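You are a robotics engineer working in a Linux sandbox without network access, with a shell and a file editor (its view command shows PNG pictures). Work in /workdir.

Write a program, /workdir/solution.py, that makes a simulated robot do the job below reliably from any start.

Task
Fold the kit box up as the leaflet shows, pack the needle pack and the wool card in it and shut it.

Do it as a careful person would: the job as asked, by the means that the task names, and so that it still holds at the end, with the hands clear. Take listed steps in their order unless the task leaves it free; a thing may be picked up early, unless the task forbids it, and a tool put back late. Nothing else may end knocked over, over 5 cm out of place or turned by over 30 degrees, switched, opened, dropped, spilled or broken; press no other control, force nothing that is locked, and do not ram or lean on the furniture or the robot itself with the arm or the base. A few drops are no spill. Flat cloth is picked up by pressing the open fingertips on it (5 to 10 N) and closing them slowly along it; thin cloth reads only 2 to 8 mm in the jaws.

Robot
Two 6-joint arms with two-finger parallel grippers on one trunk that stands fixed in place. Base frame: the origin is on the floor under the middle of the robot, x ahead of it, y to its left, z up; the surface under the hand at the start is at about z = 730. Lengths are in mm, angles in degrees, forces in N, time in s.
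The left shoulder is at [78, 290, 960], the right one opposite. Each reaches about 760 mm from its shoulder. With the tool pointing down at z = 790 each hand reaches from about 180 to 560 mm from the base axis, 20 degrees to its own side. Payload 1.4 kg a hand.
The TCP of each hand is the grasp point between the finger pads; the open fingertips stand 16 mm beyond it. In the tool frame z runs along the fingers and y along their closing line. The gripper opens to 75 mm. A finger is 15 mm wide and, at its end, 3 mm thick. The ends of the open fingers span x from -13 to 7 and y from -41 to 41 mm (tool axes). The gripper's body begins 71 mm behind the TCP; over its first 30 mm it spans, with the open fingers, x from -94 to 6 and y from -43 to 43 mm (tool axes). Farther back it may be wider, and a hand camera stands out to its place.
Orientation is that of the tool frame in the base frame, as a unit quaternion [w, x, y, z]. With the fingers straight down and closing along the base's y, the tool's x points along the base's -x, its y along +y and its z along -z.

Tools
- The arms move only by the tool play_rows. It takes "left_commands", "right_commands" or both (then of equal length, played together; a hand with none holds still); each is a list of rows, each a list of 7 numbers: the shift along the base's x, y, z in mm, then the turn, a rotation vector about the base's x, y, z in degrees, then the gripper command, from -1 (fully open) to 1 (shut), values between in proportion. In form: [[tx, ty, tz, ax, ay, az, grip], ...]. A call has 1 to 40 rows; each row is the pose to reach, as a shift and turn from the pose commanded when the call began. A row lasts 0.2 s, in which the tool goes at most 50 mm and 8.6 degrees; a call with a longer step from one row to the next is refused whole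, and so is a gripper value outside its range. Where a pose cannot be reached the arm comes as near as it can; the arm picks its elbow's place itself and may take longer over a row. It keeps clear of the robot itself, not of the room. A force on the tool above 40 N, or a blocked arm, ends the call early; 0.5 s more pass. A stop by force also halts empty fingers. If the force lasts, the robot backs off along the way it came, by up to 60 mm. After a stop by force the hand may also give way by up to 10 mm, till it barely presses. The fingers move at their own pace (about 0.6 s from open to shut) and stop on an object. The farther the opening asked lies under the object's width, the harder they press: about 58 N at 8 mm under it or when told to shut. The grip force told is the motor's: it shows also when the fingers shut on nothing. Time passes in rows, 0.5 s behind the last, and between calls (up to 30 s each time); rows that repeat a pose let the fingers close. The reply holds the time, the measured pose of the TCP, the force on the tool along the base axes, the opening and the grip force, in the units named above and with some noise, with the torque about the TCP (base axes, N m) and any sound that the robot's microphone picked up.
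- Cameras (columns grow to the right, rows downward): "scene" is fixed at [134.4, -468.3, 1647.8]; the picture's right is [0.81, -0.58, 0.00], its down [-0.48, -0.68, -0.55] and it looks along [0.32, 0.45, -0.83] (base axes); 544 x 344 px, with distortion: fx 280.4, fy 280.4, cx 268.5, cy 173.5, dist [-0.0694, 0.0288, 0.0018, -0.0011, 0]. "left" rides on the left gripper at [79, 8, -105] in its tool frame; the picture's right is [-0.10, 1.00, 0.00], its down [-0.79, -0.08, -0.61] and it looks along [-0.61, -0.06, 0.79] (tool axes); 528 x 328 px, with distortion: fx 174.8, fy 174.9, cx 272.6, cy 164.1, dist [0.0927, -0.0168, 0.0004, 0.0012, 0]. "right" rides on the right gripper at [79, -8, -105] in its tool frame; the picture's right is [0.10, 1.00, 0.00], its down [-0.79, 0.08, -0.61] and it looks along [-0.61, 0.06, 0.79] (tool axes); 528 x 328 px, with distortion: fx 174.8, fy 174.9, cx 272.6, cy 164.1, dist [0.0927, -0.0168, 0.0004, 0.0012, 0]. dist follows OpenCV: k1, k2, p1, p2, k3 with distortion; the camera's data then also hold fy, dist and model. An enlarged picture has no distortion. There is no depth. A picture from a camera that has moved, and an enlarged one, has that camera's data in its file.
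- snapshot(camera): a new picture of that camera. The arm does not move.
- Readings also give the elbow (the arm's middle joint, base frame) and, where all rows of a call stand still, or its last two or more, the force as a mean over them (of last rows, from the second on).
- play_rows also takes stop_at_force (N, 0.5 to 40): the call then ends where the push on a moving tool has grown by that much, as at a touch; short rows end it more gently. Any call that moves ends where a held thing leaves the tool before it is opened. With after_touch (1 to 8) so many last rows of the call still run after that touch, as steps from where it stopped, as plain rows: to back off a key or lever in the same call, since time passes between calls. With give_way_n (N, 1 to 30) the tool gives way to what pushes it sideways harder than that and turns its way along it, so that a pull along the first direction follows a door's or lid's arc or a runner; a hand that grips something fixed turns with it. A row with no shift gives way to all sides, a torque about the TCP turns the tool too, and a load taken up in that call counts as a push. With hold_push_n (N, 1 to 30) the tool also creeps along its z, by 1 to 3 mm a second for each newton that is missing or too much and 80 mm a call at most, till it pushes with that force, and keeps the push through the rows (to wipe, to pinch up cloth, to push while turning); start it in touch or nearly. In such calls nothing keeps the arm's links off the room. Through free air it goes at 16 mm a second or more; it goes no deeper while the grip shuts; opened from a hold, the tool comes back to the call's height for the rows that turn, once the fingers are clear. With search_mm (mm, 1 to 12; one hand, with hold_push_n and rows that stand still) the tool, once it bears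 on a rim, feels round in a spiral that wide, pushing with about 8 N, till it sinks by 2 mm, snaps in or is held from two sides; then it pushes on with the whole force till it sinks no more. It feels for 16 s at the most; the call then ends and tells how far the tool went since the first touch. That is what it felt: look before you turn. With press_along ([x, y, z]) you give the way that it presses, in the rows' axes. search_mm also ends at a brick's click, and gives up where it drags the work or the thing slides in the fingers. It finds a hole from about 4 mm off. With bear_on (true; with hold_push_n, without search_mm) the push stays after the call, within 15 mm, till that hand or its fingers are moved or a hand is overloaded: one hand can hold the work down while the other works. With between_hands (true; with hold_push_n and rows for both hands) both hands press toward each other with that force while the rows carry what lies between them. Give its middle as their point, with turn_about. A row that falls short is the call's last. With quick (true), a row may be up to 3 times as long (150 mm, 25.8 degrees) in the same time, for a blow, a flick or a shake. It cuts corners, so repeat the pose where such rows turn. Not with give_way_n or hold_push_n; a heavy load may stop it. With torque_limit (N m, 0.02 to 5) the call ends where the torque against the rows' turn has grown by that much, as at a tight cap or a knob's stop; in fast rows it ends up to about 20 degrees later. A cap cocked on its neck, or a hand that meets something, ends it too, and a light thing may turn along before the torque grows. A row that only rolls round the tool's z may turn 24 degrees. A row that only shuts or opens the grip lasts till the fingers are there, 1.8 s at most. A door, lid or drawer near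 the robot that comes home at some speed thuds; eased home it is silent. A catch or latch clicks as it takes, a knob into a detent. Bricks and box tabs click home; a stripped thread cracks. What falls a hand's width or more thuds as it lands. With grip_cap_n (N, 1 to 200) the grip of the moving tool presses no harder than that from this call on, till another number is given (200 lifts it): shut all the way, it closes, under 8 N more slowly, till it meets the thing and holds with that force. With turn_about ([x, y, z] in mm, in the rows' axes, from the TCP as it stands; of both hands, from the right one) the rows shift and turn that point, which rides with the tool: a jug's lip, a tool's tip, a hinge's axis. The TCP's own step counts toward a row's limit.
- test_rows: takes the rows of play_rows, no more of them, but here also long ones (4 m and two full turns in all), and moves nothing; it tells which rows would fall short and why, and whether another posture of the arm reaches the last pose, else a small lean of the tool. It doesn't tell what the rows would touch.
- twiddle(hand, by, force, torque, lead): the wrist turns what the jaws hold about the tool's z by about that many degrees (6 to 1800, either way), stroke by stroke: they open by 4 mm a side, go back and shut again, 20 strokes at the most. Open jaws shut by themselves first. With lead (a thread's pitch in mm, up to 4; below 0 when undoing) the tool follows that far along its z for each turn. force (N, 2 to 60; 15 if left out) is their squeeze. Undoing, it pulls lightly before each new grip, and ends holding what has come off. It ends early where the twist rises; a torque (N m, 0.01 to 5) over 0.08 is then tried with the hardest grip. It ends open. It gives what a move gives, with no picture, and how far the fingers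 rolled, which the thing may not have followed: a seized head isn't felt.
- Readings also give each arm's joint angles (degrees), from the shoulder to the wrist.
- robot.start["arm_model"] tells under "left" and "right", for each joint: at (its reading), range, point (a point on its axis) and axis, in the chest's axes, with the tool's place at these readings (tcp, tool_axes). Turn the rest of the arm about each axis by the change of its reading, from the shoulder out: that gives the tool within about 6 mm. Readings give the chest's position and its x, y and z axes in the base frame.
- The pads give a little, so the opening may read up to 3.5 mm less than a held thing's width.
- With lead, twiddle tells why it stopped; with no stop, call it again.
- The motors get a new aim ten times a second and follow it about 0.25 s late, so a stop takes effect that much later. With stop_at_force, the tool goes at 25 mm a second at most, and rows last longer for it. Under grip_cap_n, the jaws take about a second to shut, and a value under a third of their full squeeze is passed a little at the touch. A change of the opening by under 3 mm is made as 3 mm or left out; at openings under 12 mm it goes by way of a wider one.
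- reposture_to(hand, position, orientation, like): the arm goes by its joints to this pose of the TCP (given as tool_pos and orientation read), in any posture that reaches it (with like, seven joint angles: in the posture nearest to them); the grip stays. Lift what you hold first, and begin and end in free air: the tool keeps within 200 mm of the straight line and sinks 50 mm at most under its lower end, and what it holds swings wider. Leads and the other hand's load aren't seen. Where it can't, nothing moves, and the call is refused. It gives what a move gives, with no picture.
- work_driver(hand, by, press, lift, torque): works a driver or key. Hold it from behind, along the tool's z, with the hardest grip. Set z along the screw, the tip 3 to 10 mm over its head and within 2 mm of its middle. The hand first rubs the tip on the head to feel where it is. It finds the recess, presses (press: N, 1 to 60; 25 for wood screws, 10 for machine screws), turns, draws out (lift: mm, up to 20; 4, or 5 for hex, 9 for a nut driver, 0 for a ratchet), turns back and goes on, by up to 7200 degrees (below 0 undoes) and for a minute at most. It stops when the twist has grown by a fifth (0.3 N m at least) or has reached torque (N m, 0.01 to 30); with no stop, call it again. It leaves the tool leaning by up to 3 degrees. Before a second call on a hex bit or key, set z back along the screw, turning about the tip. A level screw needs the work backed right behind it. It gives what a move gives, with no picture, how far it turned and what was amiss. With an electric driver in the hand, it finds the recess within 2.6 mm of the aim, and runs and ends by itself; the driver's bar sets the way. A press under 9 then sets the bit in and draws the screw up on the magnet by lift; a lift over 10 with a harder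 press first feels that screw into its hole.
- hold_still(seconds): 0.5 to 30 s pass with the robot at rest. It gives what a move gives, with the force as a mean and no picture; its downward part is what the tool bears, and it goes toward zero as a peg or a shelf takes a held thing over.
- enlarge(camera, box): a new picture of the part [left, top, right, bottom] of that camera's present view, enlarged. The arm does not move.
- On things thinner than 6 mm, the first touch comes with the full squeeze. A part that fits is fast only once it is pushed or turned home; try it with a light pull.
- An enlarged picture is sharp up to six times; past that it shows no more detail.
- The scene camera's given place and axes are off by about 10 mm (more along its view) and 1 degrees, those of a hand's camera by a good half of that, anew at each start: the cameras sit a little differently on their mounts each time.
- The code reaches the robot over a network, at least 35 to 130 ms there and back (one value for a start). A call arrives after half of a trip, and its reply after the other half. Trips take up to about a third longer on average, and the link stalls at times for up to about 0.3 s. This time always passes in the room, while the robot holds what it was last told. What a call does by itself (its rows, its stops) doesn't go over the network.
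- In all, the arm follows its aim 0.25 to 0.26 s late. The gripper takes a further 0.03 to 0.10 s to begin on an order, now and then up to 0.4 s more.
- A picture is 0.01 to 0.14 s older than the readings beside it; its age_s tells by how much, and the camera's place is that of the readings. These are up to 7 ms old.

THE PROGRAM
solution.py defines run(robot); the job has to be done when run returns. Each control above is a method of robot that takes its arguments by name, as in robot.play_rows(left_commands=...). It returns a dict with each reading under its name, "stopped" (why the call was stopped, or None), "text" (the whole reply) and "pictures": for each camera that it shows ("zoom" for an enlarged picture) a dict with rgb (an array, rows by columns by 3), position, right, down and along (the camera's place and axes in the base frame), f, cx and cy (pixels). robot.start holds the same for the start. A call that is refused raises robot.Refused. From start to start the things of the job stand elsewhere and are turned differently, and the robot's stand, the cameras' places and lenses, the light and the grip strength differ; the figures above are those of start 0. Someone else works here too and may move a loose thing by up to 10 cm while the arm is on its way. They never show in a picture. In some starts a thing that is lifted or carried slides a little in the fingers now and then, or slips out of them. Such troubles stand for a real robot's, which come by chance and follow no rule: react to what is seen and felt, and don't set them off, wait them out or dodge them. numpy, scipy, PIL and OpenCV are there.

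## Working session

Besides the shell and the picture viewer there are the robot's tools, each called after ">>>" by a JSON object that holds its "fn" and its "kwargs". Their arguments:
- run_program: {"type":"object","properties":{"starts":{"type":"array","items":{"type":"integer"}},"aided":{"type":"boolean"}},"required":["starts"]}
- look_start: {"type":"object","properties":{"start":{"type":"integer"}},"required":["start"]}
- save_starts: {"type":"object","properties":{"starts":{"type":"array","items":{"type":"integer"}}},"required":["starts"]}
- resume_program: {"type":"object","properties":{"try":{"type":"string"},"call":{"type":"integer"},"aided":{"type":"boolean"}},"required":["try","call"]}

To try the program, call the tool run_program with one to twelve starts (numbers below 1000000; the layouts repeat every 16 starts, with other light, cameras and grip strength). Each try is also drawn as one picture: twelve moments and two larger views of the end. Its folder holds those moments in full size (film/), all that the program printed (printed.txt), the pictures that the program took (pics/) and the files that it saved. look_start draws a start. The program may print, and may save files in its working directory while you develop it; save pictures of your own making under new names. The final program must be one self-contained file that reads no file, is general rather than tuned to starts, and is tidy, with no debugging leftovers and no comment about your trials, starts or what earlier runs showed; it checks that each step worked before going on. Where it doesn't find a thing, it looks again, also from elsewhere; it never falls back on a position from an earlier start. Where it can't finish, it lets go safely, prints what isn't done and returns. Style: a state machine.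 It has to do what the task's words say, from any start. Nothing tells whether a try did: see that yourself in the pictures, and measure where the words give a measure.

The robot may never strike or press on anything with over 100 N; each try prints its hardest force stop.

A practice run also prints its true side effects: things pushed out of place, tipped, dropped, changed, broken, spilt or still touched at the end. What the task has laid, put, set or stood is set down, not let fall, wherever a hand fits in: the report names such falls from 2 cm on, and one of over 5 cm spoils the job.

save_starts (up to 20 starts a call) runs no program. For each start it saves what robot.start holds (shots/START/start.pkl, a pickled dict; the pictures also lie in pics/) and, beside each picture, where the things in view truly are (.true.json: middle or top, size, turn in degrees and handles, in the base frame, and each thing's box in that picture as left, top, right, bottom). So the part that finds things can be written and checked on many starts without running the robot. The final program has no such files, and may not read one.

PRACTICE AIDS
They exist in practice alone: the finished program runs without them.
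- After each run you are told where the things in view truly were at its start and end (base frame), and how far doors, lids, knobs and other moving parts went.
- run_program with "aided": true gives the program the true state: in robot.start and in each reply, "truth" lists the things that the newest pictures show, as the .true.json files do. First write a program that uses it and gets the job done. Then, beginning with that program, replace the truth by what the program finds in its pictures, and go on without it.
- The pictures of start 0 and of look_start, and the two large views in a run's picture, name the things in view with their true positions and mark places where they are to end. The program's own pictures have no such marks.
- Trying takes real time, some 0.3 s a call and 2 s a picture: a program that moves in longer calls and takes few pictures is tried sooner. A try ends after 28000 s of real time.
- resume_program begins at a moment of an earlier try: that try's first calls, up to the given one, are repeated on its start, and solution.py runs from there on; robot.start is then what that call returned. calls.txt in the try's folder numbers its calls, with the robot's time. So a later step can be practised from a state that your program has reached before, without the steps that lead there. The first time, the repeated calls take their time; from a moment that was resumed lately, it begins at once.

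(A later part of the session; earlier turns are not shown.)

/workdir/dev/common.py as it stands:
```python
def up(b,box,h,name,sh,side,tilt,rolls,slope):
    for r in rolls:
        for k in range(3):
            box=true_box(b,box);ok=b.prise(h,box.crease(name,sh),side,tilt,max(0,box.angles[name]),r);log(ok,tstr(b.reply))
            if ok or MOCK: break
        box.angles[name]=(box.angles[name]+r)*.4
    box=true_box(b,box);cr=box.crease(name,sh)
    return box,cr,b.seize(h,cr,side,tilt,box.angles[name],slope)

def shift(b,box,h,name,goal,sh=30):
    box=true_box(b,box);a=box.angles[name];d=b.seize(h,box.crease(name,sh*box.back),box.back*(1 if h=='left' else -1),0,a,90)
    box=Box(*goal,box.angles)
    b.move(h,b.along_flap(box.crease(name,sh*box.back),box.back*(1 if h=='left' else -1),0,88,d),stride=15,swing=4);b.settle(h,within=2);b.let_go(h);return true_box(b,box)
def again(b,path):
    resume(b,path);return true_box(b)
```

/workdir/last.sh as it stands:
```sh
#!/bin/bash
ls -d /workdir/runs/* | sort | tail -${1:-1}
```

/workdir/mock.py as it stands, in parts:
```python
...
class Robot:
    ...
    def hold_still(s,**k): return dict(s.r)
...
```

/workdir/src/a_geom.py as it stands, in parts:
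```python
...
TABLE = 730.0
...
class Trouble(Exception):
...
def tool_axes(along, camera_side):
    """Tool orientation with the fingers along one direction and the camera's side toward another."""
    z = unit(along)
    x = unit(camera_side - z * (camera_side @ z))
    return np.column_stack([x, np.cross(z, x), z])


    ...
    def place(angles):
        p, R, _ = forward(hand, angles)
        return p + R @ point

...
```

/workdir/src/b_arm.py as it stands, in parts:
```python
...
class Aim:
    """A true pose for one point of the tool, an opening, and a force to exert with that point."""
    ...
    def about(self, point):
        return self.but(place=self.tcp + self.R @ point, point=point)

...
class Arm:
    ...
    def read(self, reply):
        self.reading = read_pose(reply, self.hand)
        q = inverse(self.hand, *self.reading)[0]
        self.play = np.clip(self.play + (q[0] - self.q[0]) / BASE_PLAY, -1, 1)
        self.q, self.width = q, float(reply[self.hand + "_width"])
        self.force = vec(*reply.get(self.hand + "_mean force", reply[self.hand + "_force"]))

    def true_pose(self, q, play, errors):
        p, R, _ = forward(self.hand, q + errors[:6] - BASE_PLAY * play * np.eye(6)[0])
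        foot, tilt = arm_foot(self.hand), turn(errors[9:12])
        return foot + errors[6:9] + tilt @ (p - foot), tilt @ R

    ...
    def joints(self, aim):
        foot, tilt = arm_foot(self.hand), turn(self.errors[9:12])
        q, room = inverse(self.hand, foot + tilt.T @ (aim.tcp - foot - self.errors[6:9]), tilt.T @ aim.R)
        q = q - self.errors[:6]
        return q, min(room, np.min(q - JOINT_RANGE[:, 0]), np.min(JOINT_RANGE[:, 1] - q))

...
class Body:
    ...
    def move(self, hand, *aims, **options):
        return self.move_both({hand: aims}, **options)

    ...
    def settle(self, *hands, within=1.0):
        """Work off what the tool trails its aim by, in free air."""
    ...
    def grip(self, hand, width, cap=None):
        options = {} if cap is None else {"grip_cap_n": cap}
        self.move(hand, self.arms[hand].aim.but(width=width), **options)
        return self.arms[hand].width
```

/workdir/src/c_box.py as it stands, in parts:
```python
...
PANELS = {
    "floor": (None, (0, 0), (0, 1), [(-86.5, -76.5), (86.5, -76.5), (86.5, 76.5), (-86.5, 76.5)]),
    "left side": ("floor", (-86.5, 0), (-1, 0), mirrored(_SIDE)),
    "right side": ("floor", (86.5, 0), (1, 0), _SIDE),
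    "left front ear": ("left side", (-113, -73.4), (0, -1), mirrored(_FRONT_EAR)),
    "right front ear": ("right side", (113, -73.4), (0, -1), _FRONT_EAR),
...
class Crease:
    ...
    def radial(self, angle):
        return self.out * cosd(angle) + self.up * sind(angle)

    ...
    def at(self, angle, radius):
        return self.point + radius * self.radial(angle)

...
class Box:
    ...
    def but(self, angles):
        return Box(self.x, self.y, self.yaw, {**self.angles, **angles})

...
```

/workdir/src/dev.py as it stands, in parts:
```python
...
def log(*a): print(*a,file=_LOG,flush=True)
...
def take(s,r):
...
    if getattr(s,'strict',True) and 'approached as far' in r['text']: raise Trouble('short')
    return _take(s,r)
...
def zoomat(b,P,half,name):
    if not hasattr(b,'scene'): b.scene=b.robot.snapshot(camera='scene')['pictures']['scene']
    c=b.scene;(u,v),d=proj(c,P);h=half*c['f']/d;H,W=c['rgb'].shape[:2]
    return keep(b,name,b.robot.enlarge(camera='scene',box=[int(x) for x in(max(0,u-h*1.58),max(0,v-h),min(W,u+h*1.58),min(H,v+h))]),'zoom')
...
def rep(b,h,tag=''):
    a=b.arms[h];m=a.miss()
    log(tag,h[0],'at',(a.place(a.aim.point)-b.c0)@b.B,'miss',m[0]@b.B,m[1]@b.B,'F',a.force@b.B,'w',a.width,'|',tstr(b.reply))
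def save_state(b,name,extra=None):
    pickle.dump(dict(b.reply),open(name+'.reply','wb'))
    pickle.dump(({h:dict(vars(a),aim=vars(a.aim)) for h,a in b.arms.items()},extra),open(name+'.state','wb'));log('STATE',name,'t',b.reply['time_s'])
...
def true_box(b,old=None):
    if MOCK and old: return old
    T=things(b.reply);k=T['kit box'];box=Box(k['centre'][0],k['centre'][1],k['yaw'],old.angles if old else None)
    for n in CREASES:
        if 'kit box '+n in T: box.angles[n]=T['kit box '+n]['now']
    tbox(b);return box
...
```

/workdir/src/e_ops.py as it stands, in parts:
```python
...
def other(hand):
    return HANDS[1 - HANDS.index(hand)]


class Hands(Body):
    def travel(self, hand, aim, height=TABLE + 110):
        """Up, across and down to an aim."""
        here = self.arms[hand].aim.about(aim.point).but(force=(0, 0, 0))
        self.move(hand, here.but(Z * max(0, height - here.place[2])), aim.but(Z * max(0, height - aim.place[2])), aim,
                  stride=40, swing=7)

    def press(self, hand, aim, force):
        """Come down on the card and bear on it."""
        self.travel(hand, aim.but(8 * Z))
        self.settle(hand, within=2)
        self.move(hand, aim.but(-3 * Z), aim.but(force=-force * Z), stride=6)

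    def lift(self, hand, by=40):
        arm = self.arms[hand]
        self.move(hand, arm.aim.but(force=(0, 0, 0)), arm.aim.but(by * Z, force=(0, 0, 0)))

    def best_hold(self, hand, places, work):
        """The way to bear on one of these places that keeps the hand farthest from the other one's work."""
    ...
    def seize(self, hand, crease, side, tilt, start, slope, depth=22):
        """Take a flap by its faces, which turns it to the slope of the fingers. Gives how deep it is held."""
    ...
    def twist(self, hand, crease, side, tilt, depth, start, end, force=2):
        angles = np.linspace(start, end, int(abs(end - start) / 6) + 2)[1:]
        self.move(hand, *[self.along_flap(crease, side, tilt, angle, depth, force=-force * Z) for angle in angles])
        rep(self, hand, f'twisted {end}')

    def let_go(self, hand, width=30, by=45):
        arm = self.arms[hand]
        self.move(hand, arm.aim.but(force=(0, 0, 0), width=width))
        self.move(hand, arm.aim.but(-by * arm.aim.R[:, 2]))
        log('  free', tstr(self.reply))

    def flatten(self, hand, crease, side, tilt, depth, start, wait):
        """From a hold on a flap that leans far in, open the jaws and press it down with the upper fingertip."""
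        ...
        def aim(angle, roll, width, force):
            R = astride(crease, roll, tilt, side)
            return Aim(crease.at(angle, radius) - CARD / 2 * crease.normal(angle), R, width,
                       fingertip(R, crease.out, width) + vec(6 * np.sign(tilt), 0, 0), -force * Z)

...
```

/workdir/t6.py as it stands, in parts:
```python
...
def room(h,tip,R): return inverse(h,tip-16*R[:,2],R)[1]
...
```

```bash
cd /workdir; cat src/a_geom.py src/b_arm.py
```

```text
import cv2
import numpy as np
from scipy.ndimage import map_coordinates
from scipy.optimize import least_squares
from scipy.spatial.transform import Rotation

X, Y, Z = np.eye(3)
DOWN = np.diag([-1.0, 1.0, -1.0])
TABLE = 730.0
HANDS = ("left", "right")


class Trouble(Exception):
    """A step cannot be done or has not worked."""


# ---------------------------------------------------------------- geometry

def vec(*values):
    return np.array(values, float)


def unit(v):
    return np.asarray(v, float) / np.linalg.norm(v)


def turn(rotvec):
    """Rotation matrix of a rotation vector in degrees."""
    x, y, z = np.radians(rotvec)
    angle = np.sqrt(x * x + y * y + z * z)
    if angle < 1e-12:
        return np.eye(3)
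    k = np.array([[0, -z, y], [z, 0, -x], [-y, x, 0]]) / angle
    return np.eye(3) + np.sin(angle) * k + (1 - np.cos(angle)) * k @ k


def rotvec(R):
    return np.degrees(Rotation.from_matrix(R).as_rotvec())


def tool_axes(along, camera_side):
    """Tool orientation with the fingers along one direction and the camera's side toward another."""
    z = unit(along)
    x = unit(camera_side - z * (camera_side @ z))
    return np.column_stack([x, np.cross(z, x), z])


def cosd(angle):
    return np.cos(np.radians(angle))


def sind(angle):
    return np.sin(np.radians(angle))


def heading(angle):
    return vec(np.cos(np.radians(angle)), np.sin(np.radians(angle)), 0)


def wrapped(angle):
    return (angle + 180) % 360 - 180


# ---------------------------------------------------------------- arm kinematics

JOINT_RANGE = vec([-148, 173], [-88, 118], [2, 175], [-88, 88], [2, 178], [-118, 118])
UPPER_ARM, FOREARM, FOREARM_BEND, WRIST_LINK = 264.0, 252.24, 13.76, 73.5
WRIST_IN_TOOL = vec(-44, 0, -166.5)
STIFFNESS = vec(70, 68, 68, 9.6, 9.6, 9.6)          # N m per radian
FRICTION_LAG = vec(0.15, 0.65, 0.55, 0.4, 0.38, 0.35)  # degrees
BASE_PLAY = 0.13                                   # degrees, in the first joint


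def arm_foot(hand):
    return vec(60, 300 if hand == "left" else -300, 960)


def forward(hand, q):
    """Tool pose and the points shoulder, elbow, first and second wrist joint."""
    sign = -1 if hand == "left" else 1
    out = heading(sign * q[0])

    def link(angle):
        return out * np.sin(np.radians(angle)) + Z * np.cos(np.radians(angle))

    pitch = q[1] + q[2] + q[3]
    shoulder = arm_foot(hand) + 20 * out
    elbow = shoulder + UPPER_ARM * link(q[1])
    wrist = elbow + FOREARM * link(q[1] + q[2] - FOREARM_BEND)
    centre = wrist + WRIST_LINK * link(pitch)
    axis = link(pitch - 90)
    R = np.column_stack([-axis, vec(-out[1], out[0], 0), link(pitch)])
    R = turn(axis * sign * (90 - q[4])) @ R @ turn(Z * sign * q[5])
    return centre - R @ WRIST_IN_TOOL, R, (shoulder, elbow, wrist, centre)


def inverse(hand, p, R):
    """Joint angles for a tool pose, and the room left to the nearest limit (degrees or mm)."""
    sign = -1 if hand == "left" else 1
    centre = p + R @ WRIST_IN_TOOL - arm_foot(hand)
    swing = np.degrees(np.arctan2(centre[1], centre[0]))
    out = heading(swing)

    def link(angle):
        return out * np.sin(np.radians(angle)) + Z * np.cos(np.radians(angle))

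    z = R[:, 2]
    pitch = np.degrees(np.arctan2(z @ out, z[2])) % 360
    wrist = centre - WRIST_LINK * link(pitch) - 20 * out
    reach = np.linalg.norm(wrist)
    bend = np.arccos(np.clip((reach ** 2 - UPPER_ARM ** 2 - FOREARM ** 2) / (2 * UPPER_ARM * FOREARM), -1, 1))
    q2 = np.degrees(np.arctan2(wrist @ out, wrist[2])
                    - np.arctan2(FOREARM * np.sin(bend), UPPER_ARM + FOREARM * np.cos(bend)))
    q3 = np.degrees(bend) + FOREARM_BEND
    axis = link(pitch - 90)
    side = np.degrees(np.arctan2(np.cross(link(pitch), z) @ axis, link(pitch) @ z))
    roll = (turn(axis * side) @ np.column_stack([-axis, vec(-out[1], out[0], 0), link(pitch)])).T @ R
    q = vec(sign * swing, q2, q3, pitch - q2 - q3, 90 - sign * side,
            sign * np.degrees(np.arctan2(roll[1, 0], roll[0, 0])))
    return q, min(np.min(q - JOINT_RANGE[:, 0]), np.min(JOINT_RANGE[:, 1] - q), UPPER_ARM + FOREARM - reach)


def torques(hand, q, point, force):
    """Joint torques (N m) with which a point of the tool exerts a force."""
    def place(angles):
        p, R, _ = forward(hand, angles)
        return p + R @ point

    here = place(q)
    return vec(*[(place(q + 0.01 * e) - here) @ force for e in np.eye(6)]) / np.radians(0.01) / 1000


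def read_pose(reply, hand):
    w, x, y, z = reply[hand + "_orientation"]
    return vec(*reply[hand + "_tool_pos"]), Rotation.from_quat([x, y, z, w]).as_matrix()


# ---------------------------------------------------------------- motion

TIP = vec(0, 0, 16)
OPEN = 75.0


class Aim:
    """A true pose for one point of the tool, an opening, and a force to exert with that point."""

    def __init__(self, place, R, width=None, point=TIP, force=(0, 0, 0)):
        self.place, self.R, self.width = np.asarray(place, float), R, width
        self.point, self.force = np.asarray(point, float), np.asarray(force, float)

    @property
    def tcp(self):
        return self.place - self.R @ self.point

    def but(self, shift=(0, 0, 0), **changes):
        new = Aim(**{**vars(self), **changes})
        new.place = new.place + shift
        return new

    def about(self, point):
        return self.but(place=self.tcp + self.R @ point, point=point)

    def steps_to(self, goal, stride, swing):
        start = self.about(goal.point)
        rotation = rotvec(goal.R @ start.R.T)
        count = int(np.ceil(max(np.linalg.norm(goal.place - start.place) / stride, np.linalg.norm(rotation) / swing,
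                                np.linalg.norm(goal.force - start.force) / 5, 1e-6)))
        width = start.width if goal.width is None else goal.width
        return [Aim(start.place + (goal.place - start.place) * t, turn(rotation * t) @ start.R, width, goal.point,
                    start.force + (goal.force - start.force) * t) for t in np.arange(1, count + 1) / count]


class Arm:
    """One arm: how its readings relate to the truth, and what it was last told."""

    def __init__(self, hand, reply):
        self.hand = hand
        self.errors = np.zeros(18)   # joint zeros, the foot's shift and turn, the camera's shift and turn
        self.command = read_pose(reply, hand)
        self.q = inverse(hand, *self.command)[0]
        self.play = 0.0
        self.drift = np.zeros(6)
        self.trim = np.zeros(6)
        self.read(reply)
        self.aim = Aim(*self.pose(), self.width, np.zeros(3))

    def read(self, reply):
        self.reading = read_pose(reply, self.hand)
        q = inverse(self.hand, *self.reading)[0]
        self.play = np.clip(self.play + (q[0] - self.q[0]) / BASE_PLAY, -1, 1)
        self.q, self.width = q, float(reply[self.hand + "_width"])
        self.force = vec(*reply.get(self.hand + "_mean force", reply[self.hand + "_force"]))

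    def true_pose(self, q, play, errors):
        p, R, _ = forward(self.hand, q + errors[:6] - BASE_PLAY * play * np.eye(6)[0])
        foot, tilt = arm_foot(self.hand), turn(errors[9:12])
        return foot + errors[6:9] + tilt @ (p - foot), tilt @ R

    def pose(self):
        return self.true_pose(self.q, self.play, self.errors)

    def place(self, point=TIP):
        p, R = self.pose()
        return p + R @ point

    def joints(self, aim):
        foot, tilt = arm_foot(self.hand), turn(self.errors[9:12])
        q, room = inverse(self.hand, foot + tilt.T @ (aim.tcp - foot - self.errors[6:9]), tilt.T @ aim.R)
        q = q - self.errors[:6]
        return q, min(room, np.min(q - JOINT_RANGE[:, 0]), np.min(JOINT_RANGE[:, 1] - q))

    def room(self, aims):
        return min(self.joints(aim)[1] for aim in aims)

    def path(self, aims, stride=30, swing=6):
        steps = [self.aim]
        for aim in aims:
            steps += steps[-1].steps_to(aim, stride, swing)
        return steps[1:]

    def order(self, aim):
        """The pose to command so that friction and the soft joints leave the tool at the aim."""
        q = self.joints(aim)[0]
        self.drift = np.clip(self.drift + (q - self.joints(self.aim)[0]) / 0.15, -1, 1)
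        self.aim = aim
        lead = FRICTION_LAG * self.drift + self.trim
        lead[0] += BASE_PLAY * self.drift[0]
        if aim.force.any():
            lead += np.degrees(torques(self.hand, q, aim.point, aim.force) / STIFFNESS)
        return forward(self.hand, q + lead)[:2]

    def miss(self):
        p, R = self.pose()
        return self.aim.place - p - R @ self.aim.point, rotvec(self.aim.R @ R.T)

    def correct(self):
        lag = self.joints(self.aim)[0] - self.q
        lag[0] += BASE_PLAY * self.play
        off = abs(lag) > vec(0.07, 0.08, 0.1, 0.2, 0.2, 0.3)
        self.drift[off] = np.sign(lag[off])
        self.trim[off] = np.clip(self.trim + lag, -2.5, 2.5)[off]


class Body:
    """Both arms, moved along true poses."""

    def __init__(self, robot):
        self.robot = robot
        self.arms = {hand: Arm(hand, robot.start) for hand in HANDS}
        self.reply = robot.start

    def take(self, reply):
        self.reply = reply
        for arm in self.arms.values():
            arm.read(reply)
        return reply

    def move(self, hand, *aims, **options):
        return self.move_both({hand: aims}, **options)

    def move_both(self, aims, stride=30, swing=6, **options):
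        """Play the ways; False if the robot stopped on them."""
        paths = {hand: self.arms[hand].path(way, stride, swing) for hand, way in aims.items()}
        for hand, path in paths.items():
            if self.arms[hand].room(path) < 0.5:
                raise Trouble(f"the {hand} hand cannot reach a pose that it needs")
        count = max(map(len, paths.values()))
        for first in range(0, count, 20):
            if not self.play({hand: [path[min(i, len(path) - 1)] for i in range(first, min(first + 20, count))]
                              for hand, path in paths.items()}, options):
                return False
        return True

    def play(self, paths, options):
        arms = [self.arms[hand] for hand in paths]
        poses = [[arm.command for arm in arms]]
        rows = {arm.hand + "_commands": [] for arm in arms}
        for aims in zip(*paths.values()):
            goals = [arm.order(aim) for arm, aim in zip(arms, aims)]
            steps = [(p - p0, rotvec(R @ R0.T)) for (p0, R0), (p, R) in zip(poses[-1], goals)]
            parts = 1 + int(max(max(np.linalg.norm(d) / 48, np.linalg.norm(r) / 8.4) for d, r in steps))
            for t in np.arange(1, parts + 1) / parts:
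                for arm, (p0, R0), (d, r) in zip(arms, poses[-1], steps):
                    row = [*(p0 + d * t - arm.command[0]), *rotvec(turn(r * t) @ R0 @ arm.command[1].T),
                           np.clip(1 - 2 * arm.aim.width / OPEN, -1, 1)]
                    rows[arm.hand + "_commands"].append([float(v) for v in row])
            poses.append(goals)
        reply = self.take(self.robot.play_rows(**rows, **options))
        short = "approached as far as" in reply["text"]
        for arm, goal in zip(arms, poses[-1]):
            arm.command = goal
            if reply["stopped"] or short:
                arm.command = arm.reading
                arm.aim = Aim(*arm.pose(), arm.aim.width, np.zeros(3))
                arm.drift[:] = arm.trim[:] = 0
        return not (reply["stopped"] or short)

    def settle(self, *hands, within=1.0):
        """Work off what the tool trails its aim by, in free air."""
        for _ in range(4):
            late = [self.arms[hand] for hand in hands
                    if any(np.linalg.norm(m) > within * k for m, k in zip(self.arms[hand].miss(), (1, 0.8)))]
            if not late:
                return
            for arm in late:
                arm.correct()
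            self.play({arm.hand: [arm.aim] for arm in late}, {})

    def grip(self, hand, width, cap=None):
        options = {} if cap is None else {"grip_cap_n": cap}
        self.move(hand, self.arms[hand].aim.but(width=width), **options)
        return self.arms[hand].width
```

```bash
cd /workdir; cat src/c_box.py src/e_ops.py src/dev.py
```

```text
# ---------------------------------------------------------------- the box

CARD = 3.0


def mirrored(outline):
    return [(-u, v) for u, v in outline[::-1]]


_SIDE = [(86.5, -73.4), (137.5, -73.4), (137.5, 73.4), (86.5, 73.4)]
_FRONT_EAR = [(89.8, -132.3), (126, -132.3), (135.7, -113), (135.7, -73.4), (89.8, -73.4)]
_BACK_EAR = [(90, 73.4), (136, 73.4), (136, 111.3), (125.7, 131), (90, 131)]
_WING = [(82, 133.5), (83.3, 133.5), (91.3, 135.4), (99.5, 141), (107.6, 150.4), (116.6, 163.8), (125.3, 180.3),
         (125.6, 246.6), (82, 263.4)]
_INNER = [(30, -182), (32, -184.9), (63.5, -184.9), (65, -182), (80.5, -182), (83.8, -134.5)]

# name: parent, a point on the crease, the way out from the crease, outline; all on the flat blank,
# with u across it and v toward the lid
PANELS = {
    "floor": (None, (0, 0), (0, 1), [(-86.5, -76.5), (86.5, -76.5), (86.5, 76.5), (-86.5, 76.5)]),
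    "left side": ("floor", (-86.5, 0), (-1, 0), mirrored(_SIDE)),
    "right side": ("floor", (86.5, 0), (1, 0), _SIDE),
    "left front ear": ("left side", (-113, -73.4), (0, -1), mirrored(_FRONT_EAR)),
    "right front ear": ("right side", (113, -73.4), (0, -1), _FRONT_EAR),
    "left back ear": ("left side", (-113, 73.4), (0, 1), mirrored(_BACK_EAR)),
    "right back ear": ("right side", (113, 73.4), (0, 1), _BACK_EAR),
    "front wall": ("floor", (0, -76.5), (0, -1), [(-88.2, -127.5), (88.2, -127.5), (88.2, -76.5), (-88.2, -76.5)]),
    "wall top": ("front wall", (0, -127.5), (0, -1),
                 [(-84.2, -134.5), (84.2, -134.5), (84.2, -127.5), (-84.2, -127.5)]),
    "inner wall": ("wall top", (0, -134.5), (0, -1), _INNER + mirrored(_INNER)),
    "back wall": ("floor", (0, 76.5), (0, 1), [(-86.5, 76.5), (86.5, 76.5), (86.5, 127.5), (-86.5, 127.5)]),
    "lid": ("back wall", (0, 127.5), (0, 1), [(-83.3, 127.5), (83.3, 127.5), (83.3, 270.5), (-83.3, 270.5)]),
    "left lid wing": ("lid", (-82, 213), (-1, 0), mirrored(_WING)),
    "right lid wing": ("lid", (82, 213), (1, 0), _WING),
    "lid flap": ("lid", (0, 270.5), (0, 1), [(-77.4, 270.5), (77.4, 270.5), (66, 312.5), (-66, 312.5)]),
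}
CREASES = list(PANELS)[1:]


class Crease:
    """A crease in space: a point on it, the way its flap would lie unfolded, and its parent's inner normal."""

    def __init__(self, point, out, up, length):
        self.point, self.out, self.up, self.length = point, out, up, length

    def radial(self, angle):
        return self.out * cosd(angle) + self.up * sind(angle)

    def normal(self, angle):
        return self.up * cosd(angle) - self.out * sind(angle)

    def at(self, angle, radius):
        return self.point + radius * self.radial(angle)

    def angle_of(self, place):
        return np.degrees(np.arctan2((place - self.point) @ self.up, (place - self.point) @ self.out)) % 360


class Box:
    """Where the blank lies and how far each crease is folded."""

    def __init__(self, x, y, yaw, angles=None):
        self.x, self.y, self.yaw = x, y, yaw
        self.angles = dict(angles or {name: 0.0 for name in CREASES})

    def but(self, angles):
        return Box(self.x, self.y, self.yaw, {**self.angles, **angles})

    @property
    def back(self):
        return heading(self.yaw + 90)

    @property
    def away(self):
        return heading(self.yaw) * np.sign(cosd(self.yaw))

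    def place(self, away, back, up=0.0):
        return vec(self.x, self.y, TABLE + up) + away * self.away + back * self.back

    def frames(self):
        """For each panel the turn and shift that take flat blank points (u, v, 0) into the base frame."""
        frames = {}
        for name, (parent, point, (du, dv), _) in PANELS.items():
            if parent is None:
                frames[name] = turn(Z * self.yaw), vec(self.x, self.y, TABLE + CARD / 2)
                continue
            R, t = frames[parent]
            fold, pivot = turn(vec(dv, -du, 0) * self.angles[name]), vec(*point, 0)
            frames[name] = R @ fold, t + R @ (pivot - fold @ pivot)
        return frames

    def crease(self, name, shift=(0, 0, 0)):
        parent, point, out, outline = PANELS[name]
        R, t = self.frames()[parent]
        length = max((vec(*corner) - point) @ out for corner in outline)
        return Crease(t + R @ vec(*point, 0) + shift, R @ vec(*out, 0), R[:, 2], length)


# ---------------------------------------------------------------- handling the card

def fingertip(R, toward, width):
    """The tool point at the end of the pad of the finger that lies toward a direction."""
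    return vec(0, np.sign(R[:, 1] @ toward) * width / 2, 16)


def leaning(camera_side, lean, toward=None):
    """The tool pointing down, with its wrist leant toward a direction (by default the camera's side)."""
    toward = camera_side if toward is None else toward
    return turn(np.cross(Z, toward) * lean) @ tool_axes(-Z, camera_side)


def astride(crease, roll, tilt, camera_side):
    """The tool with its jaws across a crease, leant out over the flap by roll and along the crease by tilt."""
    along = np.cross(Z, crease.out)
    return turn(along * roll) @ leaning(along * np.sign(along @ camera_side), tilt)


def lowest(R, width):
    """The lowest corner of the fingertips."""
    return min((vec(x, y, 16) for x in (-6, 6) for y in (-width / 2 - 3, width / 2 + 3)), key=lambda p: R[2] @ p)


def bulk(hand, aim):
    """Balls (x, y, z, radius) that cover the hand and the forearm."""
    half = aim.width / 2
    tool = [(x, side * y, z, radius) for side in (1, -1) for x, y, z, radius in (
        (0, half + 2, 10, 7), (-10, half + 4, -12, 16), (-14, half + 10, -48, 22), (-50, half + 10, -48, 22),
        (-18, 25, -86, 30), (-70, 25, -86, 32))]
    tool = vec(*tool, (-44, 0, -125, 38), (79, 0, -105, 25), (40, 0, -100, 12))
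    tool[:, :3] = aim.tcp + tool[:, :3] @ aim.R.T
    _, elbow, wrist, centre = forward(hand, inverse(hand, aim.tcp, aim.R)[0])[2]
    return vec(*tool, (*centre, 70), (*wrist, 68), *[(*(wrist + (elbow - wrist) * t), 50) for t in (0.3, 0.6, 1)])


def gap(one, two):
    return np.min(np.linalg.norm(one[:, None, :3] - two[:, :3], axis=2) - one[:, None, 3] - two[:, 3])


def other(hand):
    return HANDS[1 - HANDS.index(hand)]


class Hands(Body):
    def travel(self, hand, aim, height=TABLE + 110):
        """Up, across and down to an aim."""
        here = self.arms[hand].aim.about(aim.point).but(force=(0, 0, 0))
        self.move(hand, here.but(Z * max(0, height - here.place[2])), aim.but(Z * max(0, height - aim.place[2])), aim,
                  stride=40, swing=7)

    def press(self, hand, aim, force):
        """Come down on the card and bear on it."""
        self.travel(hand, aim.but(8 * Z))
        self.settle(hand, within=2)
        self.move(hand, aim.but(-3 * Z), aim.but(force=-force * Z), stride=6)

    def lift(self, hand, by=40):
        arm = self.arms[hand]
        self.move(hand, arm.aim.but(force=(0, 0, 0)), arm.aim.but(by * Z, force=(0, 0, 0)))

    def best_hold(self, hand, places, work):
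        """The way to bear on one of these places that keeps the hand farthest from the other one's work."""
        busy = np.vstack([bulk(other(hand), aim) for aim in work])
        home = np.degrees(np.arctan2(*(arm_foot(hand) - places[0])[1::-1]))
        options = []
        for place in places:
            for side in range(-90, 91, 30):
                for lean in (0, 15, 30):
                    R = leaning(heading(home + side), lean)
                    aim = Aim(place, R, 0, vec(6 * (lean > 0), 0, 16))
                    room = self.arms[hand].room([aim, aim.but(90 * Z)])
                    if room > 8:
                        options.append((min(gap(bulk(hand, aim), busy), 60) + 0.3 * min(room, 30), aim))
        score, aim = max(options, key=lambda option: option[0])
        log('hold', hand, round(score), (aim.place - self.c0) @ self.B, aim.R[:, 2])
        return aim

    def prise(self, hand, crease, side, tilt, start, roll, wait=1):
        """Pinch a low flap between its edge and its crease, and roll it up. True if it came along."""
        arm = self.arms[hand]
        inward, corner = -crease.out, vec(6 * np.sign(tilt), 0, 0)
        span = crease.length * cosd(start) + 6
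        R = astride(crease, 3, tilt, side)
        inner = Aim(crease.point + 8 * inward + CARD / 2 * Z, R, span + 10, fingertip(R, inward, span + 10) + corner)
        self.travel(hand, inner.but(6 * Z), TABLE + 25 + crease.length * sind(start))
        self.settle(hand, within=1.2)
        self.move(hand, inner.but(-3 * Z), inner.but(force=-2 * Z), stride=6)
        self.move(hand, arm.aim.about(TIP + corner).but(width=span, force=-2 * Z), grip_cap_n=16)
        pivot = arm.aim.about(fingertip(R, inward, span - 4) + corner).but(force=-24 * Z)
        self.move(hand, pivot.about(TIP + corner))
        before = self.grip(hand, 0)
        self.move(hand, pivot.but(R=astride(crease, -roll, tilt, side), width=0))
        self.take(self.robot.hold_still(seconds=wait))
        rep(self, hand, f'rolled from {before}')
        held = arm.width > before - 10
        self.move(hand, arm.aim.but(force=-3 * Z), arm.aim.but(6 * Z, force=(0, 0, 0), width=OPEN))
        self.move(hand, inner.but(45 * Z, width=OPEN))
        return held

    def along_flap(self, crease, side, tilt, angle, depth, width=0, force=(0, 0, 0)):
        return Aim(crease.at(angle, crease.length - depth), astride(crease, 90 - angle, tilt, side), width,
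                   TIP + vec(6 * np.sign(tilt), 0, 0), force)

    def seize(self, hand, crease, side, tilt, start, slope, depth=22):
        """Take a flap by its faces, which turns it to the slope of the fingers. Gives how deep it is held."""
        arm = self.arms[hand]
        edge = crease.at(start, crease.length) - CARD / 2 * crease.normal(start)
        along, across = crease.radial(slope), crease.normal(slope)
        reach = (edge - crease.point) @ along
        overlap = min(max(depth - crease.length + reach, 15), (edge[2] - TABLE - 2) / sind(slope))
        half = overlap * np.tan(np.radians(slope - start)) / 2
        first = self.along_flap(crease, side, tilt, slope, depth).but(
            place=edge - overlap * along + half * across, width=2 * abs(half) + 22)
        self.travel(hand, first.but((overlap + 8) * along), edge[2] + 15)
        self.settle(hand, within=2)
        self.move(hand, first, stride=12)
        self.settle(hand, within=1.2)
        self.grip(hand, 0, cap=20)
        rep(self, hand, 'closed')
        depth = overlap
        if arm.width < 5:
            depth = crease.length - (arm.place(first.point)[2] - crease.point[2]) / sind(slope)
        self.move(hand, self.along_flap(crease, side, tilt, slope, depth), stride=10, grip_cap_n=200)
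        rep(self, hand, f'seized {depth:.0f}')
        return depth

    def twist(self, hand, crease, side, tilt, depth, start, end, force=2):
        angles = np.linspace(start, end, int(abs(end - start) / 6) + 2)[1:]
        self.move(hand, *[self.along_flap(crease, side, tilt, angle, depth, force=-force * Z) for angle in angles])
        rep(self, hand, f'twisted {end}')

    def let_go(self, hand, width=30, by=45):
        arm = self.arms[hand]
        self.move(hand, arm.aim.but(force=(0, 0, 0), width=width))
        self.move(hand, arm.aim.but(-by * arm.aim.R[:, 2]))
        log('  free', tstr(self.reply))

    def flatten(self, hand, crease, side, tilt, depth, start, wait):
        """From a hold on a flap that leans far in, open the jaws and press it down with the upper fingertip."""
        radius = crease.length - depth

        def aim(angle, roll, width, force):
            R = astride(crease, roll, tilt, side)
            return Aim(crease.at(angle, radius) - CARD / 2 * crease.normal(angle), R, width,
                       fingertip(R, crease.out, width) + vec(6 * np.sign(tilt), 0, 0), -force * Z)

        self.move(hand, aim(start, 90 - start, 4, 8))
        for t in (0.25, 0.5, 0.75, 1):
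            self.move(hand, aim(start + 5 * t, (90 - start) * (1 - t), 4 + (depth + 8) * t, 11))
            rep(self, hand, t)
        self.move(hand, aim(170, 6, depth + 12, 15))
        rep(self, hand, 'pressed')
        for seconds in wait:
            self.take(self.robot.hold_still(seconds=seconds))
            rep(self, hand, 'held')
        self.move(hand, aim(150, 6, depth + 12, 6), aim(130, 6, depth + 22, 0).but(width=depth + 22), stride=8)
        self.move(hand, aim(110, 6, depth + 22, 0).but(40 * Z))
        log('  free', tstr(self.reply))


import pickle,os
from PIL import Image
np.set_printoptions(precision=1,suppress=True,linewidth=220)
_LOG=open('log.txt','w')
def log(*a): print(*a,file=_LOG,flush=True)
def things(r):
    t=r.get('truth',[]);t=t['things'] if isinstance(t,dict) else t
    return {x['name']:x for x in t}
def tstr(r):
    T=things(r);k=T.get('kit box',{})
    return f"{[int(x) for x in k.get('centre',[])]} {k.get('yaw')} t{k.get('tilt')} "+' '.join(''.join(w[0] for w in n.split()[2:])+'='+str(x['now']) for n,x in sorted(T.items()) if 'now' in x and abs(x['now'])>2.5)
_take=Body.take
def take(s,r):
    odd=[l for l in r['text'].split('\n') if l and not l.startswith(('time_s','left_','right_','chest ','left joints allow','right joints allow','taken','stops so far'))]
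    if odd or r.get('stopped'): log('NOTE',r.get('stopped'),[o[:150] for o in odd if not o.startswith('stopped')])
    if getattr(s,'strict',True) and 'approached as far' in r['text']: raise Trouble('short')
    return _take(s,r)
Body.take=take
def keep(b,name,r,key):
    p=r['pictures'][key];Image.fromarray(p['rgb']).save(name+'.png')
    pickle.dump({'pic':p,'truth':r.get('truth'),'arms':{h:dict(vars(a),aim=None) for h,a in b.arms.items()}},open(name+'.pkl','wb'));b.seen=r;return r
def snap(b,cam,name): return keep(b,name,b.robot.snapshot(camera=cam),cam)
def proj(c,P):
    Q=(np.asarray(P,float)-c['position'])@np.array([c['right'],c['down'],c['along']]).T
    return Q[:2]/Q[2]*c['f']+[c['cx'],c['cy']],Q[2]
def zoomat(b,P,half,name):
    if not hasattr(b,'scene'): b.scene=b.robot.snapshot(camera='scene')['pictures']['scene']
    c=b.scene;(u,v),d=proj(c,P);h=half*c['f']/d;H,W=c['rgb'].shape[:2]
    return keep(b,name,b.robot.enlarge(camera='scene',box=[int(x) for x in(max(0,u-h*1.58),max(0,v-h),min(W,u+h*1.58),min(H,v+h))]),'zoom')
def tbox(b,r=None):
    k=things(r or b.reply).get('kit box')
    if k: b.c0=vec(*k['centre'][:2],TABLE);b.B=turn(Z*k['yaw'])
def rep(b,h,tag=''):
    a=b.arms[h];m=a.miss()
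    log(tag,h[0],'at',(a.place(a.aim.point)-b.c0)@b.B,'miss',m[0]@b.B,m[1]@b.B,'F',a.force@b.B,'w',a.width,'|',tstr(b.reply))
def save_state(b,name,extra=None):
    pickle.dump(dict(b.reply),open(name+'.reply','wb'))
    pickle.dump(({h:dict(vars(a),aim=vars(a.aim)) for h,a in b.arms.items()},extra),open(name+'.state','wb'));log('STATE',name,'t',b.reply['time_s'])
def load_state(b,path):
    d,extra=pickle.load(open(path,'rb'))
    for h,v in d.items(): vars(b.arms[h]).update(v);b.arms[h].aim=Aim(**v['aim'])
    return extra
def resume(b,path):
    extra=load_state(b,'/workdir/runs/'+path+'.state');tbox(b,b.robot.start);return extra
MOCK=os.getcwd()=='/tmp/mk'
def true_box(b,old=None):
    if MOCK and old: return old
    T=things(b.reply);k=T['kit box'];box=Box(k['centre'][0],k['centre'][1],k['yaw'],old.angles if old else None)
    for n in CREASES:
        if 'kit box '+n in T: box.angles[n]=T['kit box '+n]['now']
    tbox(b);return box
def start15(robot):
    b=Hands(robot);tbox(b,robot.start)
    C=pickle.load(open('/workdir/cal2.pkl','rb'))
    for h in HANDS: b.arms[h].errors=C['runs/009_start15/',h];b.arms[h].aim=Aim(*b.arms[h].pose(),75,np.zeros(3))
    return b
def exerted(arm):
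    """force from joint deflection"""
    qc=inverse(arm.hand,*arm.command)[0];t=np.radians(qc-arm.q-FRICTION_LAG*arm.drift)*STIFFNESS
    J=np.array([torques(arm.hand,arm.q,arm.aim.point,e) for e in np.eye(3)]).T
    w=np.array([1,.4,.4,2,2,2.])
    return np.linalg.lstsq(J*w[:,None],t*w,rcond=None)[0]
```

>>> {"fn": "resume_program", "kwargs": {"try": "030_start15", "call": 158, "aided": true}}

```text
start 15: the program ran to its end; ended at 333 s after 24 calls; force stops 0; side effects: none; picture: runs/031_start15/film.png
truly, at the start (base frame, mm): kit box middle [443.0, 50.0, 731.0], turned -23.0 degrees; needle pack middle [490.0, -221.0, 740.0], turned -45.0 degrees; kit box inside top [443.0, 52.0, 733.0], turned -23.0 degrees; wool card middle [515.0, 435.0, 739.0], turned -1.0 degrees; kit box left back ear middle [379.0, 187.0, 731.0], turned to 0.0 degrees (shut 90.0, open 0.0); kit box left lid wing middle [427.0, 276.0, 731.0], turned to 0.0 degrees (shut 90.0, open 0.0); kit box back wall middle [482.0, 144.0, 731.0], turned to -0.0 degrees (shut 90.0, open 0.0); kit box left side middle [339.0, 93.0, 731.0], turned to -0.0 degrees (shut 90.0, open 0.0); kit box lid middle [520.0, 234.0, 731.0], turned to 0.0 degrees (shut 90.0, open 0.0); kit box left front ear middle [300.0, -1.0, 731.0], turned to -0.0 degrees (shut 90.0, open 0.0); kit box inner wall middle [381.0, -97.0, 731.0], turned to -0.0 degrees (shut 90.0, open 0.0); kit box wall top middle [392.0, -71.0, 731.0], turned to -0.0 degrees (shut 90.0, open 0.0); kit box front wall middle [403.0, -44.0, 731.0], turned to -0.0 degrees (shut 90.0, open 0.0); kit box lid flap middle [556.0, 319.0, 731.0], turned to 0.0 degrees (shut 90.0, open 0.0); kit box right back ear middle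 [585.0, 100.0, 731.0], turned to 0.0 degrees (shut 90.0, open 0.0); kit box right lid wing middle [615.0, 197.0, 731.0], turned to 0.0 degrees (shut 90.0, open 0.0)
truly, at the end (base frame, mm): kit box middle [366.0, 1.0, 732.0], turned 2.0 degrees; needle pack middle [502.0, -240.0, 740.0], turned -43.0 degrees; kit box inside top [366.0, 2.0, 733.0], turned 2.0 degrees; wool card middle [515.0, 435.0, 739.0], turned -1.0 degrees; kit box right lid wing middle [444.0, 206.0, 751.0], turned to 79.3 degrees (shut 90.0, open 0.0); kit box lid middle [358.0, 200.0, 731.0], turned to 0.0 degrees (shut 90.0, open 0.0); kit box right back ear middle [453.0, 106.0, 757.0], turned to -0.8 degrees (shut 90.0, open 0.0); kit box lid flap middle [355.0, 292.0, 732.0], turned to 0.4 degrees (shut 90.0, open 0.0); kit box back wall middle [362.0, 103.0, 732.0], turned to -0.0 degrees (shut 90.0, open 0.0); kit box left lid wing middle [257.0, 199.0, 732.0], turned to 1.3 degrees (shut 90.0, open 0.0); kit box left back ear middle [270.0, 99.0, 757.0], turned to -1.0 degrees (shut 90.0, open 0.0); kit box right side middle [456.0, 4.0, 757.0], turned to 81.7 degrees (shut 90.0, open 0.0); kit box left side middle [275.0, -3.0, 757.0], turned to 79.5 degrees (shut 90.0, open 0.0); kit box right front ear middle [460.0, -98.0, 757.0], turned to -0.9 degrees (shut 90.0, open 0.0); kit box inner wall middle [372.0, -159.0, 732.0], turned to 0.0 degrees (shut 90.0, open 0.0); kit box front wall middle [370.0, -101.0, 732.0], turned to -0.0 degrees (shut 90.0, open 0.0)
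truly, parts that move: kit box left back ear turns from 90 (shut) to 0 (open) degrees: 0 at the start, -1.1 to 0 on the way, -1 at the end; kit box left lid wing turns from 90 (shut) to 0 (open) degrees: 0 at the start, 0 to 1.8 on the way, 1.3 at the end; kit box back wall turns from 90 (shut) to 0 (open) degrees: -0 at the start, -0.2 to 0.2 on the way, -0 at the end; kit box left side turns from 90 (shut) to 0 (open) degrees: -0 at the start, -0 to 80.3 on the way, 79.5 at the end; kit box lid turns from 90 (shut) to 0 (open) degrees: 0 at the start, -0.3 to 0.1 on the way, 0 at the end; kit box left front ear turns from 90 (shut) to 0 (open) degrees: -0 at the start, -1.1 to -0 on the way, -1.1 at the end; kit box inner wall turns from 90 (shut) to 0 (open) degrees: -0 at the start, -0 to -0 on the way, 0 at the end; kit box wall top turns from 90 (shut) to 0 (open) degrees: -0 at the start, -0 to -0 on the way, 0 at the end
```

```bash
cd /workdir; cat $(./last.sh)/log.txt; cat go.sh mock.py; ls $(./last.sh)
```

```text
twisted 85 l at [117.9 199.1   2.7] miss [ 8.5 -1.4  2.1] [-1.  -1.6  0.3] F [-1.8  0.8  1.6] w 2.0 | [381, 3, 732] 0.0 t0 ls=79.6 rlw=82.8 rs=82.0
  free [385, 2, 731] 0.0 t0 ls=79.6 rlw=69.1 rs=82.0
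closed l at [ 86.7 211.5  23.5] miss [ 9.8 -3.5  3.2] [-0.7 -2.1  0.1] F [-0.5 -0.2  1.5] w 2.3 | [388, 4, 732] 0.0 t0 ls=79.6 rlw=87.5 rs=81.7
seized 22 l at [ 83.6 209.4  24.1] miss [-1.1 -1.4 -0.6] [-0.3  0.2  0.2] F [2.6 1.  1.6] w 2.0 | [386, 3, 732] 0.0 t0 ls=79.6 rlw=89.7 rs=81.7
twisted 143 l at [ 56.7 211.5  14.3] miss [ 8.2 -3.4  0.4] [-0.4 -0.9 -0.5] F [ 1.3 -0.3  3.3] w 2.0 | [379, 5, 732] 0.0 t0 ls=79.6 rlw=141.7 rs=81.7
STATE s1 t 317.5
0.25 l at [ 56.3 209.7   6.8] miss [ 9.2 -1.7  8.8] [ 0.1 -2.  -0.1] F [ 0.9 -0.3  9.9] w 11.6 | [377, 4, 732] 1.0 t0 ls=79.6 rlw=143.4 rs=81.7
0.5 l at [ 61.7 208.3   7.9] miss [ 3.5 -0.3  7.3] [ 0.8 -1.   0.2] F [2.4 0.7 6.2] w 18.8 | [376, 4, 732] 1.0 t0 ls=79.6 rlw=117.2 rs=81.7
0.75 l at [ 67.8 207.6   5.3] miss [-2.9  0.5  9.5] [0.3 0.2 0.2] F [3.  1.1 9.2] w 26.4 | [374, 3, 732] 1.0 t0 ls=79.5 rlw=95.8 rs=81.7
1 l at [ 65.3 207.2  -0.4] miss [-0.7  0.9 14.8] [ 0.5 -0.2  1. ] F [ 0.7 -0.1  7.8] w 33.0 | [367, 1, 732] 2.0 t0 ls=79.5 rlw=79.3 rs=81.7
pressed l at [ 64.2 207.1  -4.6] miss [-3.2  0.9 11.4] [0.2 0.2 1. ] F [ 0.9  0.7 13.7] w 33.3 | [366, 1, 732] 2.0 t0 ls=79.5 rlw=79.3 rs=81.7
held l at [ 64.2 207.1  -4.6] miss [-3.2  0.9 11.4] [0.2 0.2 1. ] F [ 0.1  0.2 14.4] w 33.3 | [366, 1, 732] 2.0 t0 ls=79.5 rlw=79.3 rs=81.7
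  free [366, 1, 732] 2.0 t0 ls=79.5 rlw=79.3 rs=81.7
STATE s2 t 332.5
#!/bin/bash
cd /workdir; ./mk.sh src/a_geom.py src/b_arm.py src/c_box.py src/e_ops.py src/dev.py dev/common.py $1 && python3 mock.py ${2:-15} 2>&1 | tail -${3:-12}
"""dry run of solution.py on an ideal arm: catches typos, reach and arm-arm problems. usage: mock.py start | mock.py run/state"""
import sys,pickle,json,glob,os,copy,runpy,numpy as np
from scipy.spatial.transform import Rotation as Ro
os.makedirs('/tmp/mk',exist_ok=True);os.chdir('/tmp/mk')
G=runpy.run_path('/workdir/solution.py')
class Robot:
    class Refused(Exception): pass
    def __init__(s,a):
        if a.isdigit():
            s.start=pickle.load(open(f'/workdir/shots/{a}/start.pkl','rb'))
            T={}
            for f in glob.glob(f'/workdir/shots/{a}/pics/*.true.json'):
                t=json.load(open(f));T.update({x['name']:x for x in(t['things'] if isinstance(t,dict) else t)})
            s.start['truth']=list(T.values())
        else: s.start=pickle.load(open(f'/workdir/runs/{a}.reply','rb'))
        s.r=dict(s.start);s.r['text']='';s.r['stopped']=None;s.n=0;s.seen=set()
        s.pics=s.start.get('pictures') or pickle.load(open('/workdir/shots/15/start.pkl','rb'))['pictures']
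    def play_rows(s,left_commands=None,right_commands=None,**k):
        s.n+=1;P={h:G['read_pose'](s.r,h) for h in G['HANDS']};C={'left':left_commands,'right':right_commands};Q=dict(P)
        for i in range(len(left_commands or right_commands)):
            for h,c in C.items():
                if c: Q[h]=(P[h][0]+c[i][:3],G['turn'](c[i][3:6])@P[h][1]);s.r[h+'_width']=(1-c[i][6])*37.5
            B={h:G['bulk'](h,G['Aim'](*Q[h],s.r[h+'_width'],np.zeros(3))) for h in Q}
            g=G['gap'](B['left'],B['right']);line=[f.lineno for f in __import__('traceback').extract_stack() if f.name=='run'][-1]
            if g<0 and (line,'g') not in s.seen: print('call',s.n,'line',line,'arms gap',round(g));s.seen.add((line,'g'))
            for h in Q:
                c=B[h][15:17];d=np.hypot(np.maximum(c[:,0]-140,0),np.maximum(np.maximum(890-c[:,2],c[:,2]-930),0)).min()
                if d<85 and (line,h) not in s.seen: print('call',s.n,'line',line,h,'near body',round(d));s.seen.add((line,h))
                if (B[h][2:6,2]-B[h][2:6,3]*.6).min()<725 and (line,h,'t') not in s.seen: print('call',s.n,'line',line,h,'low');s.seen.add((line,h,'t'))
        for h in Q:
            x,y,z,w=Ro.from_matrix(Q[h][1]).as_quat();s.r[h+'_tool_pos']=list(Q[h][0]);s.r[h+'_orientation']=[w,x,y,z]
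        return dict(s.r)
    def hold_still(s,**k): return dict(s.r)
    def snapshot(s,camera): return dict(s.r,pictures=s.pics)
    def enlarge(s,camera,box): return dict(s.r,pictures={'zoom':s.pics[camera]})
r=Robot(sys.argv[1]);G['run'](r);print('mock ok',r.n,'calls')
calls.txt
film
film.png
log.txt
pics
printed.txt
s1.reply
s1.state
s2.reply
s2.state
solution.py
z0.pkl
z0.png
```

View /workdir/runs/031_start15/z0.png

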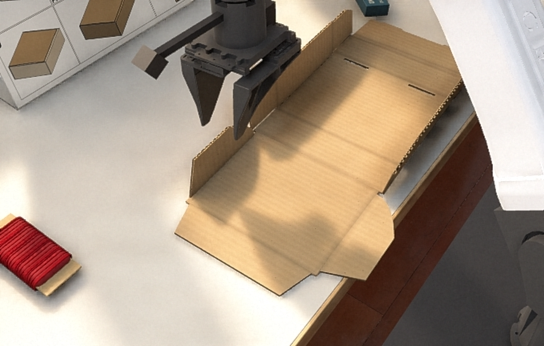

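```bash
cd /workdir; python3 - <<'E'
s=open('src/e_ops.py').read()
i=s.index('    def flatten(')
s=s[:i]+'''    def wait(self, seconds):
        while seconds > 0:
            self.take(self.robot.hold_still(seconds=min(seconds, 30)))
            seconds -= 30

    def ear_way(self, hand, box, name, end):
        """The poses that hold an ear from above as it turns in, with the camera on the side that suits the arm."""
        side = PANELS[name][0]
        box = box.but({side: np.clip(box.angles[side], 80, 86)})
        crease, axis = box.crease(name), box.crease(side).radial(box.angles[side])
        ways = [[Aim(crease.at(angle, radius) + 5 * axis, tool_axes(-axis, way * crease.radial(angle)), 0)
                 for angle in np.linspace(box.angles[name], end, 15)] for way, radius in ((-1, 28), (1, 44))]
        return max(ways, key=self.arms[hand].room)

    def fold_ear(self, hand, way, wait):
        first = way[0].but(width=30)
        self.travel(hand, first.but(-28 * first.R[:, 2]), TABLE + 75)
        self.settle(hand, within=2)
        self.move(hand, first, stride=14)
        self.grip(hand, 0, cap=30)
        rep(self, hand, 'ear closed')
        self.move(hand, *way, swing=8)
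        self.wait(wait)
        rep(self, hand, 'ear in')
        self.move(hand, *way[:7:-1], swing=8)
        self.let_go(hand, 20, 35)
'''
open('src/e_ops.py','w').write(s)
E
cat > dev/e16.py <<'E'
def run(robot):
    b=Hands(robot);box=again(b,'031_start15/s2');h='left'
    name='right lid wing';sh=-5*box.back
    cr=box.crease(name,sh);d=b.seize(h,cr,box.back,0,box.angles[name],90,19)
    b.twist(h,cr,box.back,0,d,90,143);b.wait(60);rep(b,h,'held');b.twist(h,cr,box.back,0,d,143,90);b.let_go(h)
    for h,end,v in(('right','front',170),('left','back',-120)):
        box=true_box(b,box);names=[f'{s} {end} ear' for s in('left','right')]
        ways=[b.ear_way(h,box,n,140) for n in names];log([b.arms[h].room(w) for w in ways])
        b.travel(h,ways[0][0].but(80*Z,width=30))
        b.press(other(h),b.best_hold(other(h),[box.place(0,v,3)],ways[0]+ways[1]),10)
        for n in names:
            box=true_box(b,box);b.fold_ear(h,b.ear_way(h,box,n,140),5)
        b.lift(other(h),80)
        save_state(b,end)
    zoomat(b,box.place(0,50),220,'z0')
E
./go.sh dev/e16.py 031_start15/s2; cat /tmp/mk/log.txt | grep -v ' at '; tail -3 runs/031_start15/calls.txt
```

```text
    ~~~~~~~~^^^^^^^^^^^^^^^^^^^^^^^^^^^^^^^^^
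  File "/workdir/solution.py", line 461, in travel
    self.move(hand, here.but(Z * max(0, height - here.place[2])), aim.but(Z * max(0, height - aim.place[2])), aim,
    ~~~~~~~~~^^^^^^^^^^^^^^^^^^^^^^^^^^^^^^^^^^^^^^^^^^^^^^^^^^^^^^^^^^^^^^^^^^^^^^^^^^^^^^^^^^^^^^^^^^^^^^^^^^^^^
              stride=40, swing=7)
              ^^^^^^^^^^^^^^^^^^^
  File "/workdir/solution.py", line 259, in move
    return self.move_both({hand: aims}, **options)
           ~~~~~~~~~~~~~~^^^^^^^^^^^^^^^^^^^^^^^^^
  File "/workdir/solution.py", line 266, in move_both
    raise Trouble(f"the {hand} hand cannot reach a pose that it needs")
<run_path>.Trouble: the right hand cannot reach a pose that it needs
  free [366, 1, 732] 2.0 t0 ls=79.5 rlw=79.3 rs=81.7
[np.float64(-8.324685281788291), np.float64(19.841003515066575)]
180 332.5 s play_rows
181 332.6 s snapshot
182 332.8 s enlarge
```

```bash
cd /workdir; python3 - <<'E'
s=open('src/e_ops.py').read()
a=s.index('    def travel(');b=s.index('    def press(')
s=s[:a]+'''    def travel(self, hand, aim, height=TABLE + 110):
        """Up, across by the joints, and down to an aim."""
        arm = self.arms[hand]
        here = arm.aim.about(aim.point).but(force=(0, 0, 0))
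        start, end = (a.but(Z * max(0, height - a.place[2])) for a in (here, aim))
        q0, q1 = arm.joints(start)[0], arm.joints(end)[0]
        way = [start]
        for t in np.linspace(0, 1, int(abs(q1 - q0).max() / 12) + 2)[1:-1]:
            step = Aim(*arm.true_pose(q0 + (q1 - q0) * t, 0, arm.errors), aim.width, np.zeros(3)).about(aim.point)
            way.append(step.but(Z * max(0, min(start.place[2], end.place[2]) - step.place[2])))
        self.move(hand, *way, end, aim, stride=40, swing=7)

'''+s[b:]
s=s.replace('''                 for angle in np.linspace(box.angles[name], end, 15)] for way, radius in ((-1, 28), (1, 44))]
        return max(ways, key=self.arms[hand].room)
''','''                 for angle in np.linspace(box.angles[name] + ahead, end, 15)]
                for ahead in (0, 15, 30) for way, radius in ((-1, 28), (1, 44))]
        return max(ways, key=lambda way: min(self.arms[hand].room(way), 5))
''')
s=s.replace("first = way[0].but(width=30)","first = way[0].but(width=45)")
open('src/e_ops.py','w').write(s)
E
./go.sh dev/e16.py 031_start15/s2; cat /tmp/mk/log.txt | grep -v ' at '
```

```text
call 13 line 667 left near body 81
mock ok 77 calls
  free [366, 1, 732] 2.0 t0 ls=79.5 rlw=79.3 rs=81.7
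[np.float64(8.67783960866845), np.float64(19.841003515066575)]
hold left 69 [ -0. 170.   3.] [ 0.1 -0.5 -0.9]
  free [366, 1, 732] 2.0 t0 ls=79.5 rlw=79.3 rs=81.7
  free [366, 1, 732] 2.0 t0 ls=79.5 rlw=79.3 rs=81.7
STATE front t 332.5
[np.float64(14.504777952078541), np.float64(25.06213391221179)]
hold right 42 [   0. -120.    3.] [-0.   0.5 -0.9]
  free [366, 1, 732] 2.0 t0 ls=79.5 rlw=79.3 rs=81.7
  free [366, 1, 732] 2.0 t0 ls=79.5 rlw=79.3 rs=81.7
STATE back t 332.5
```

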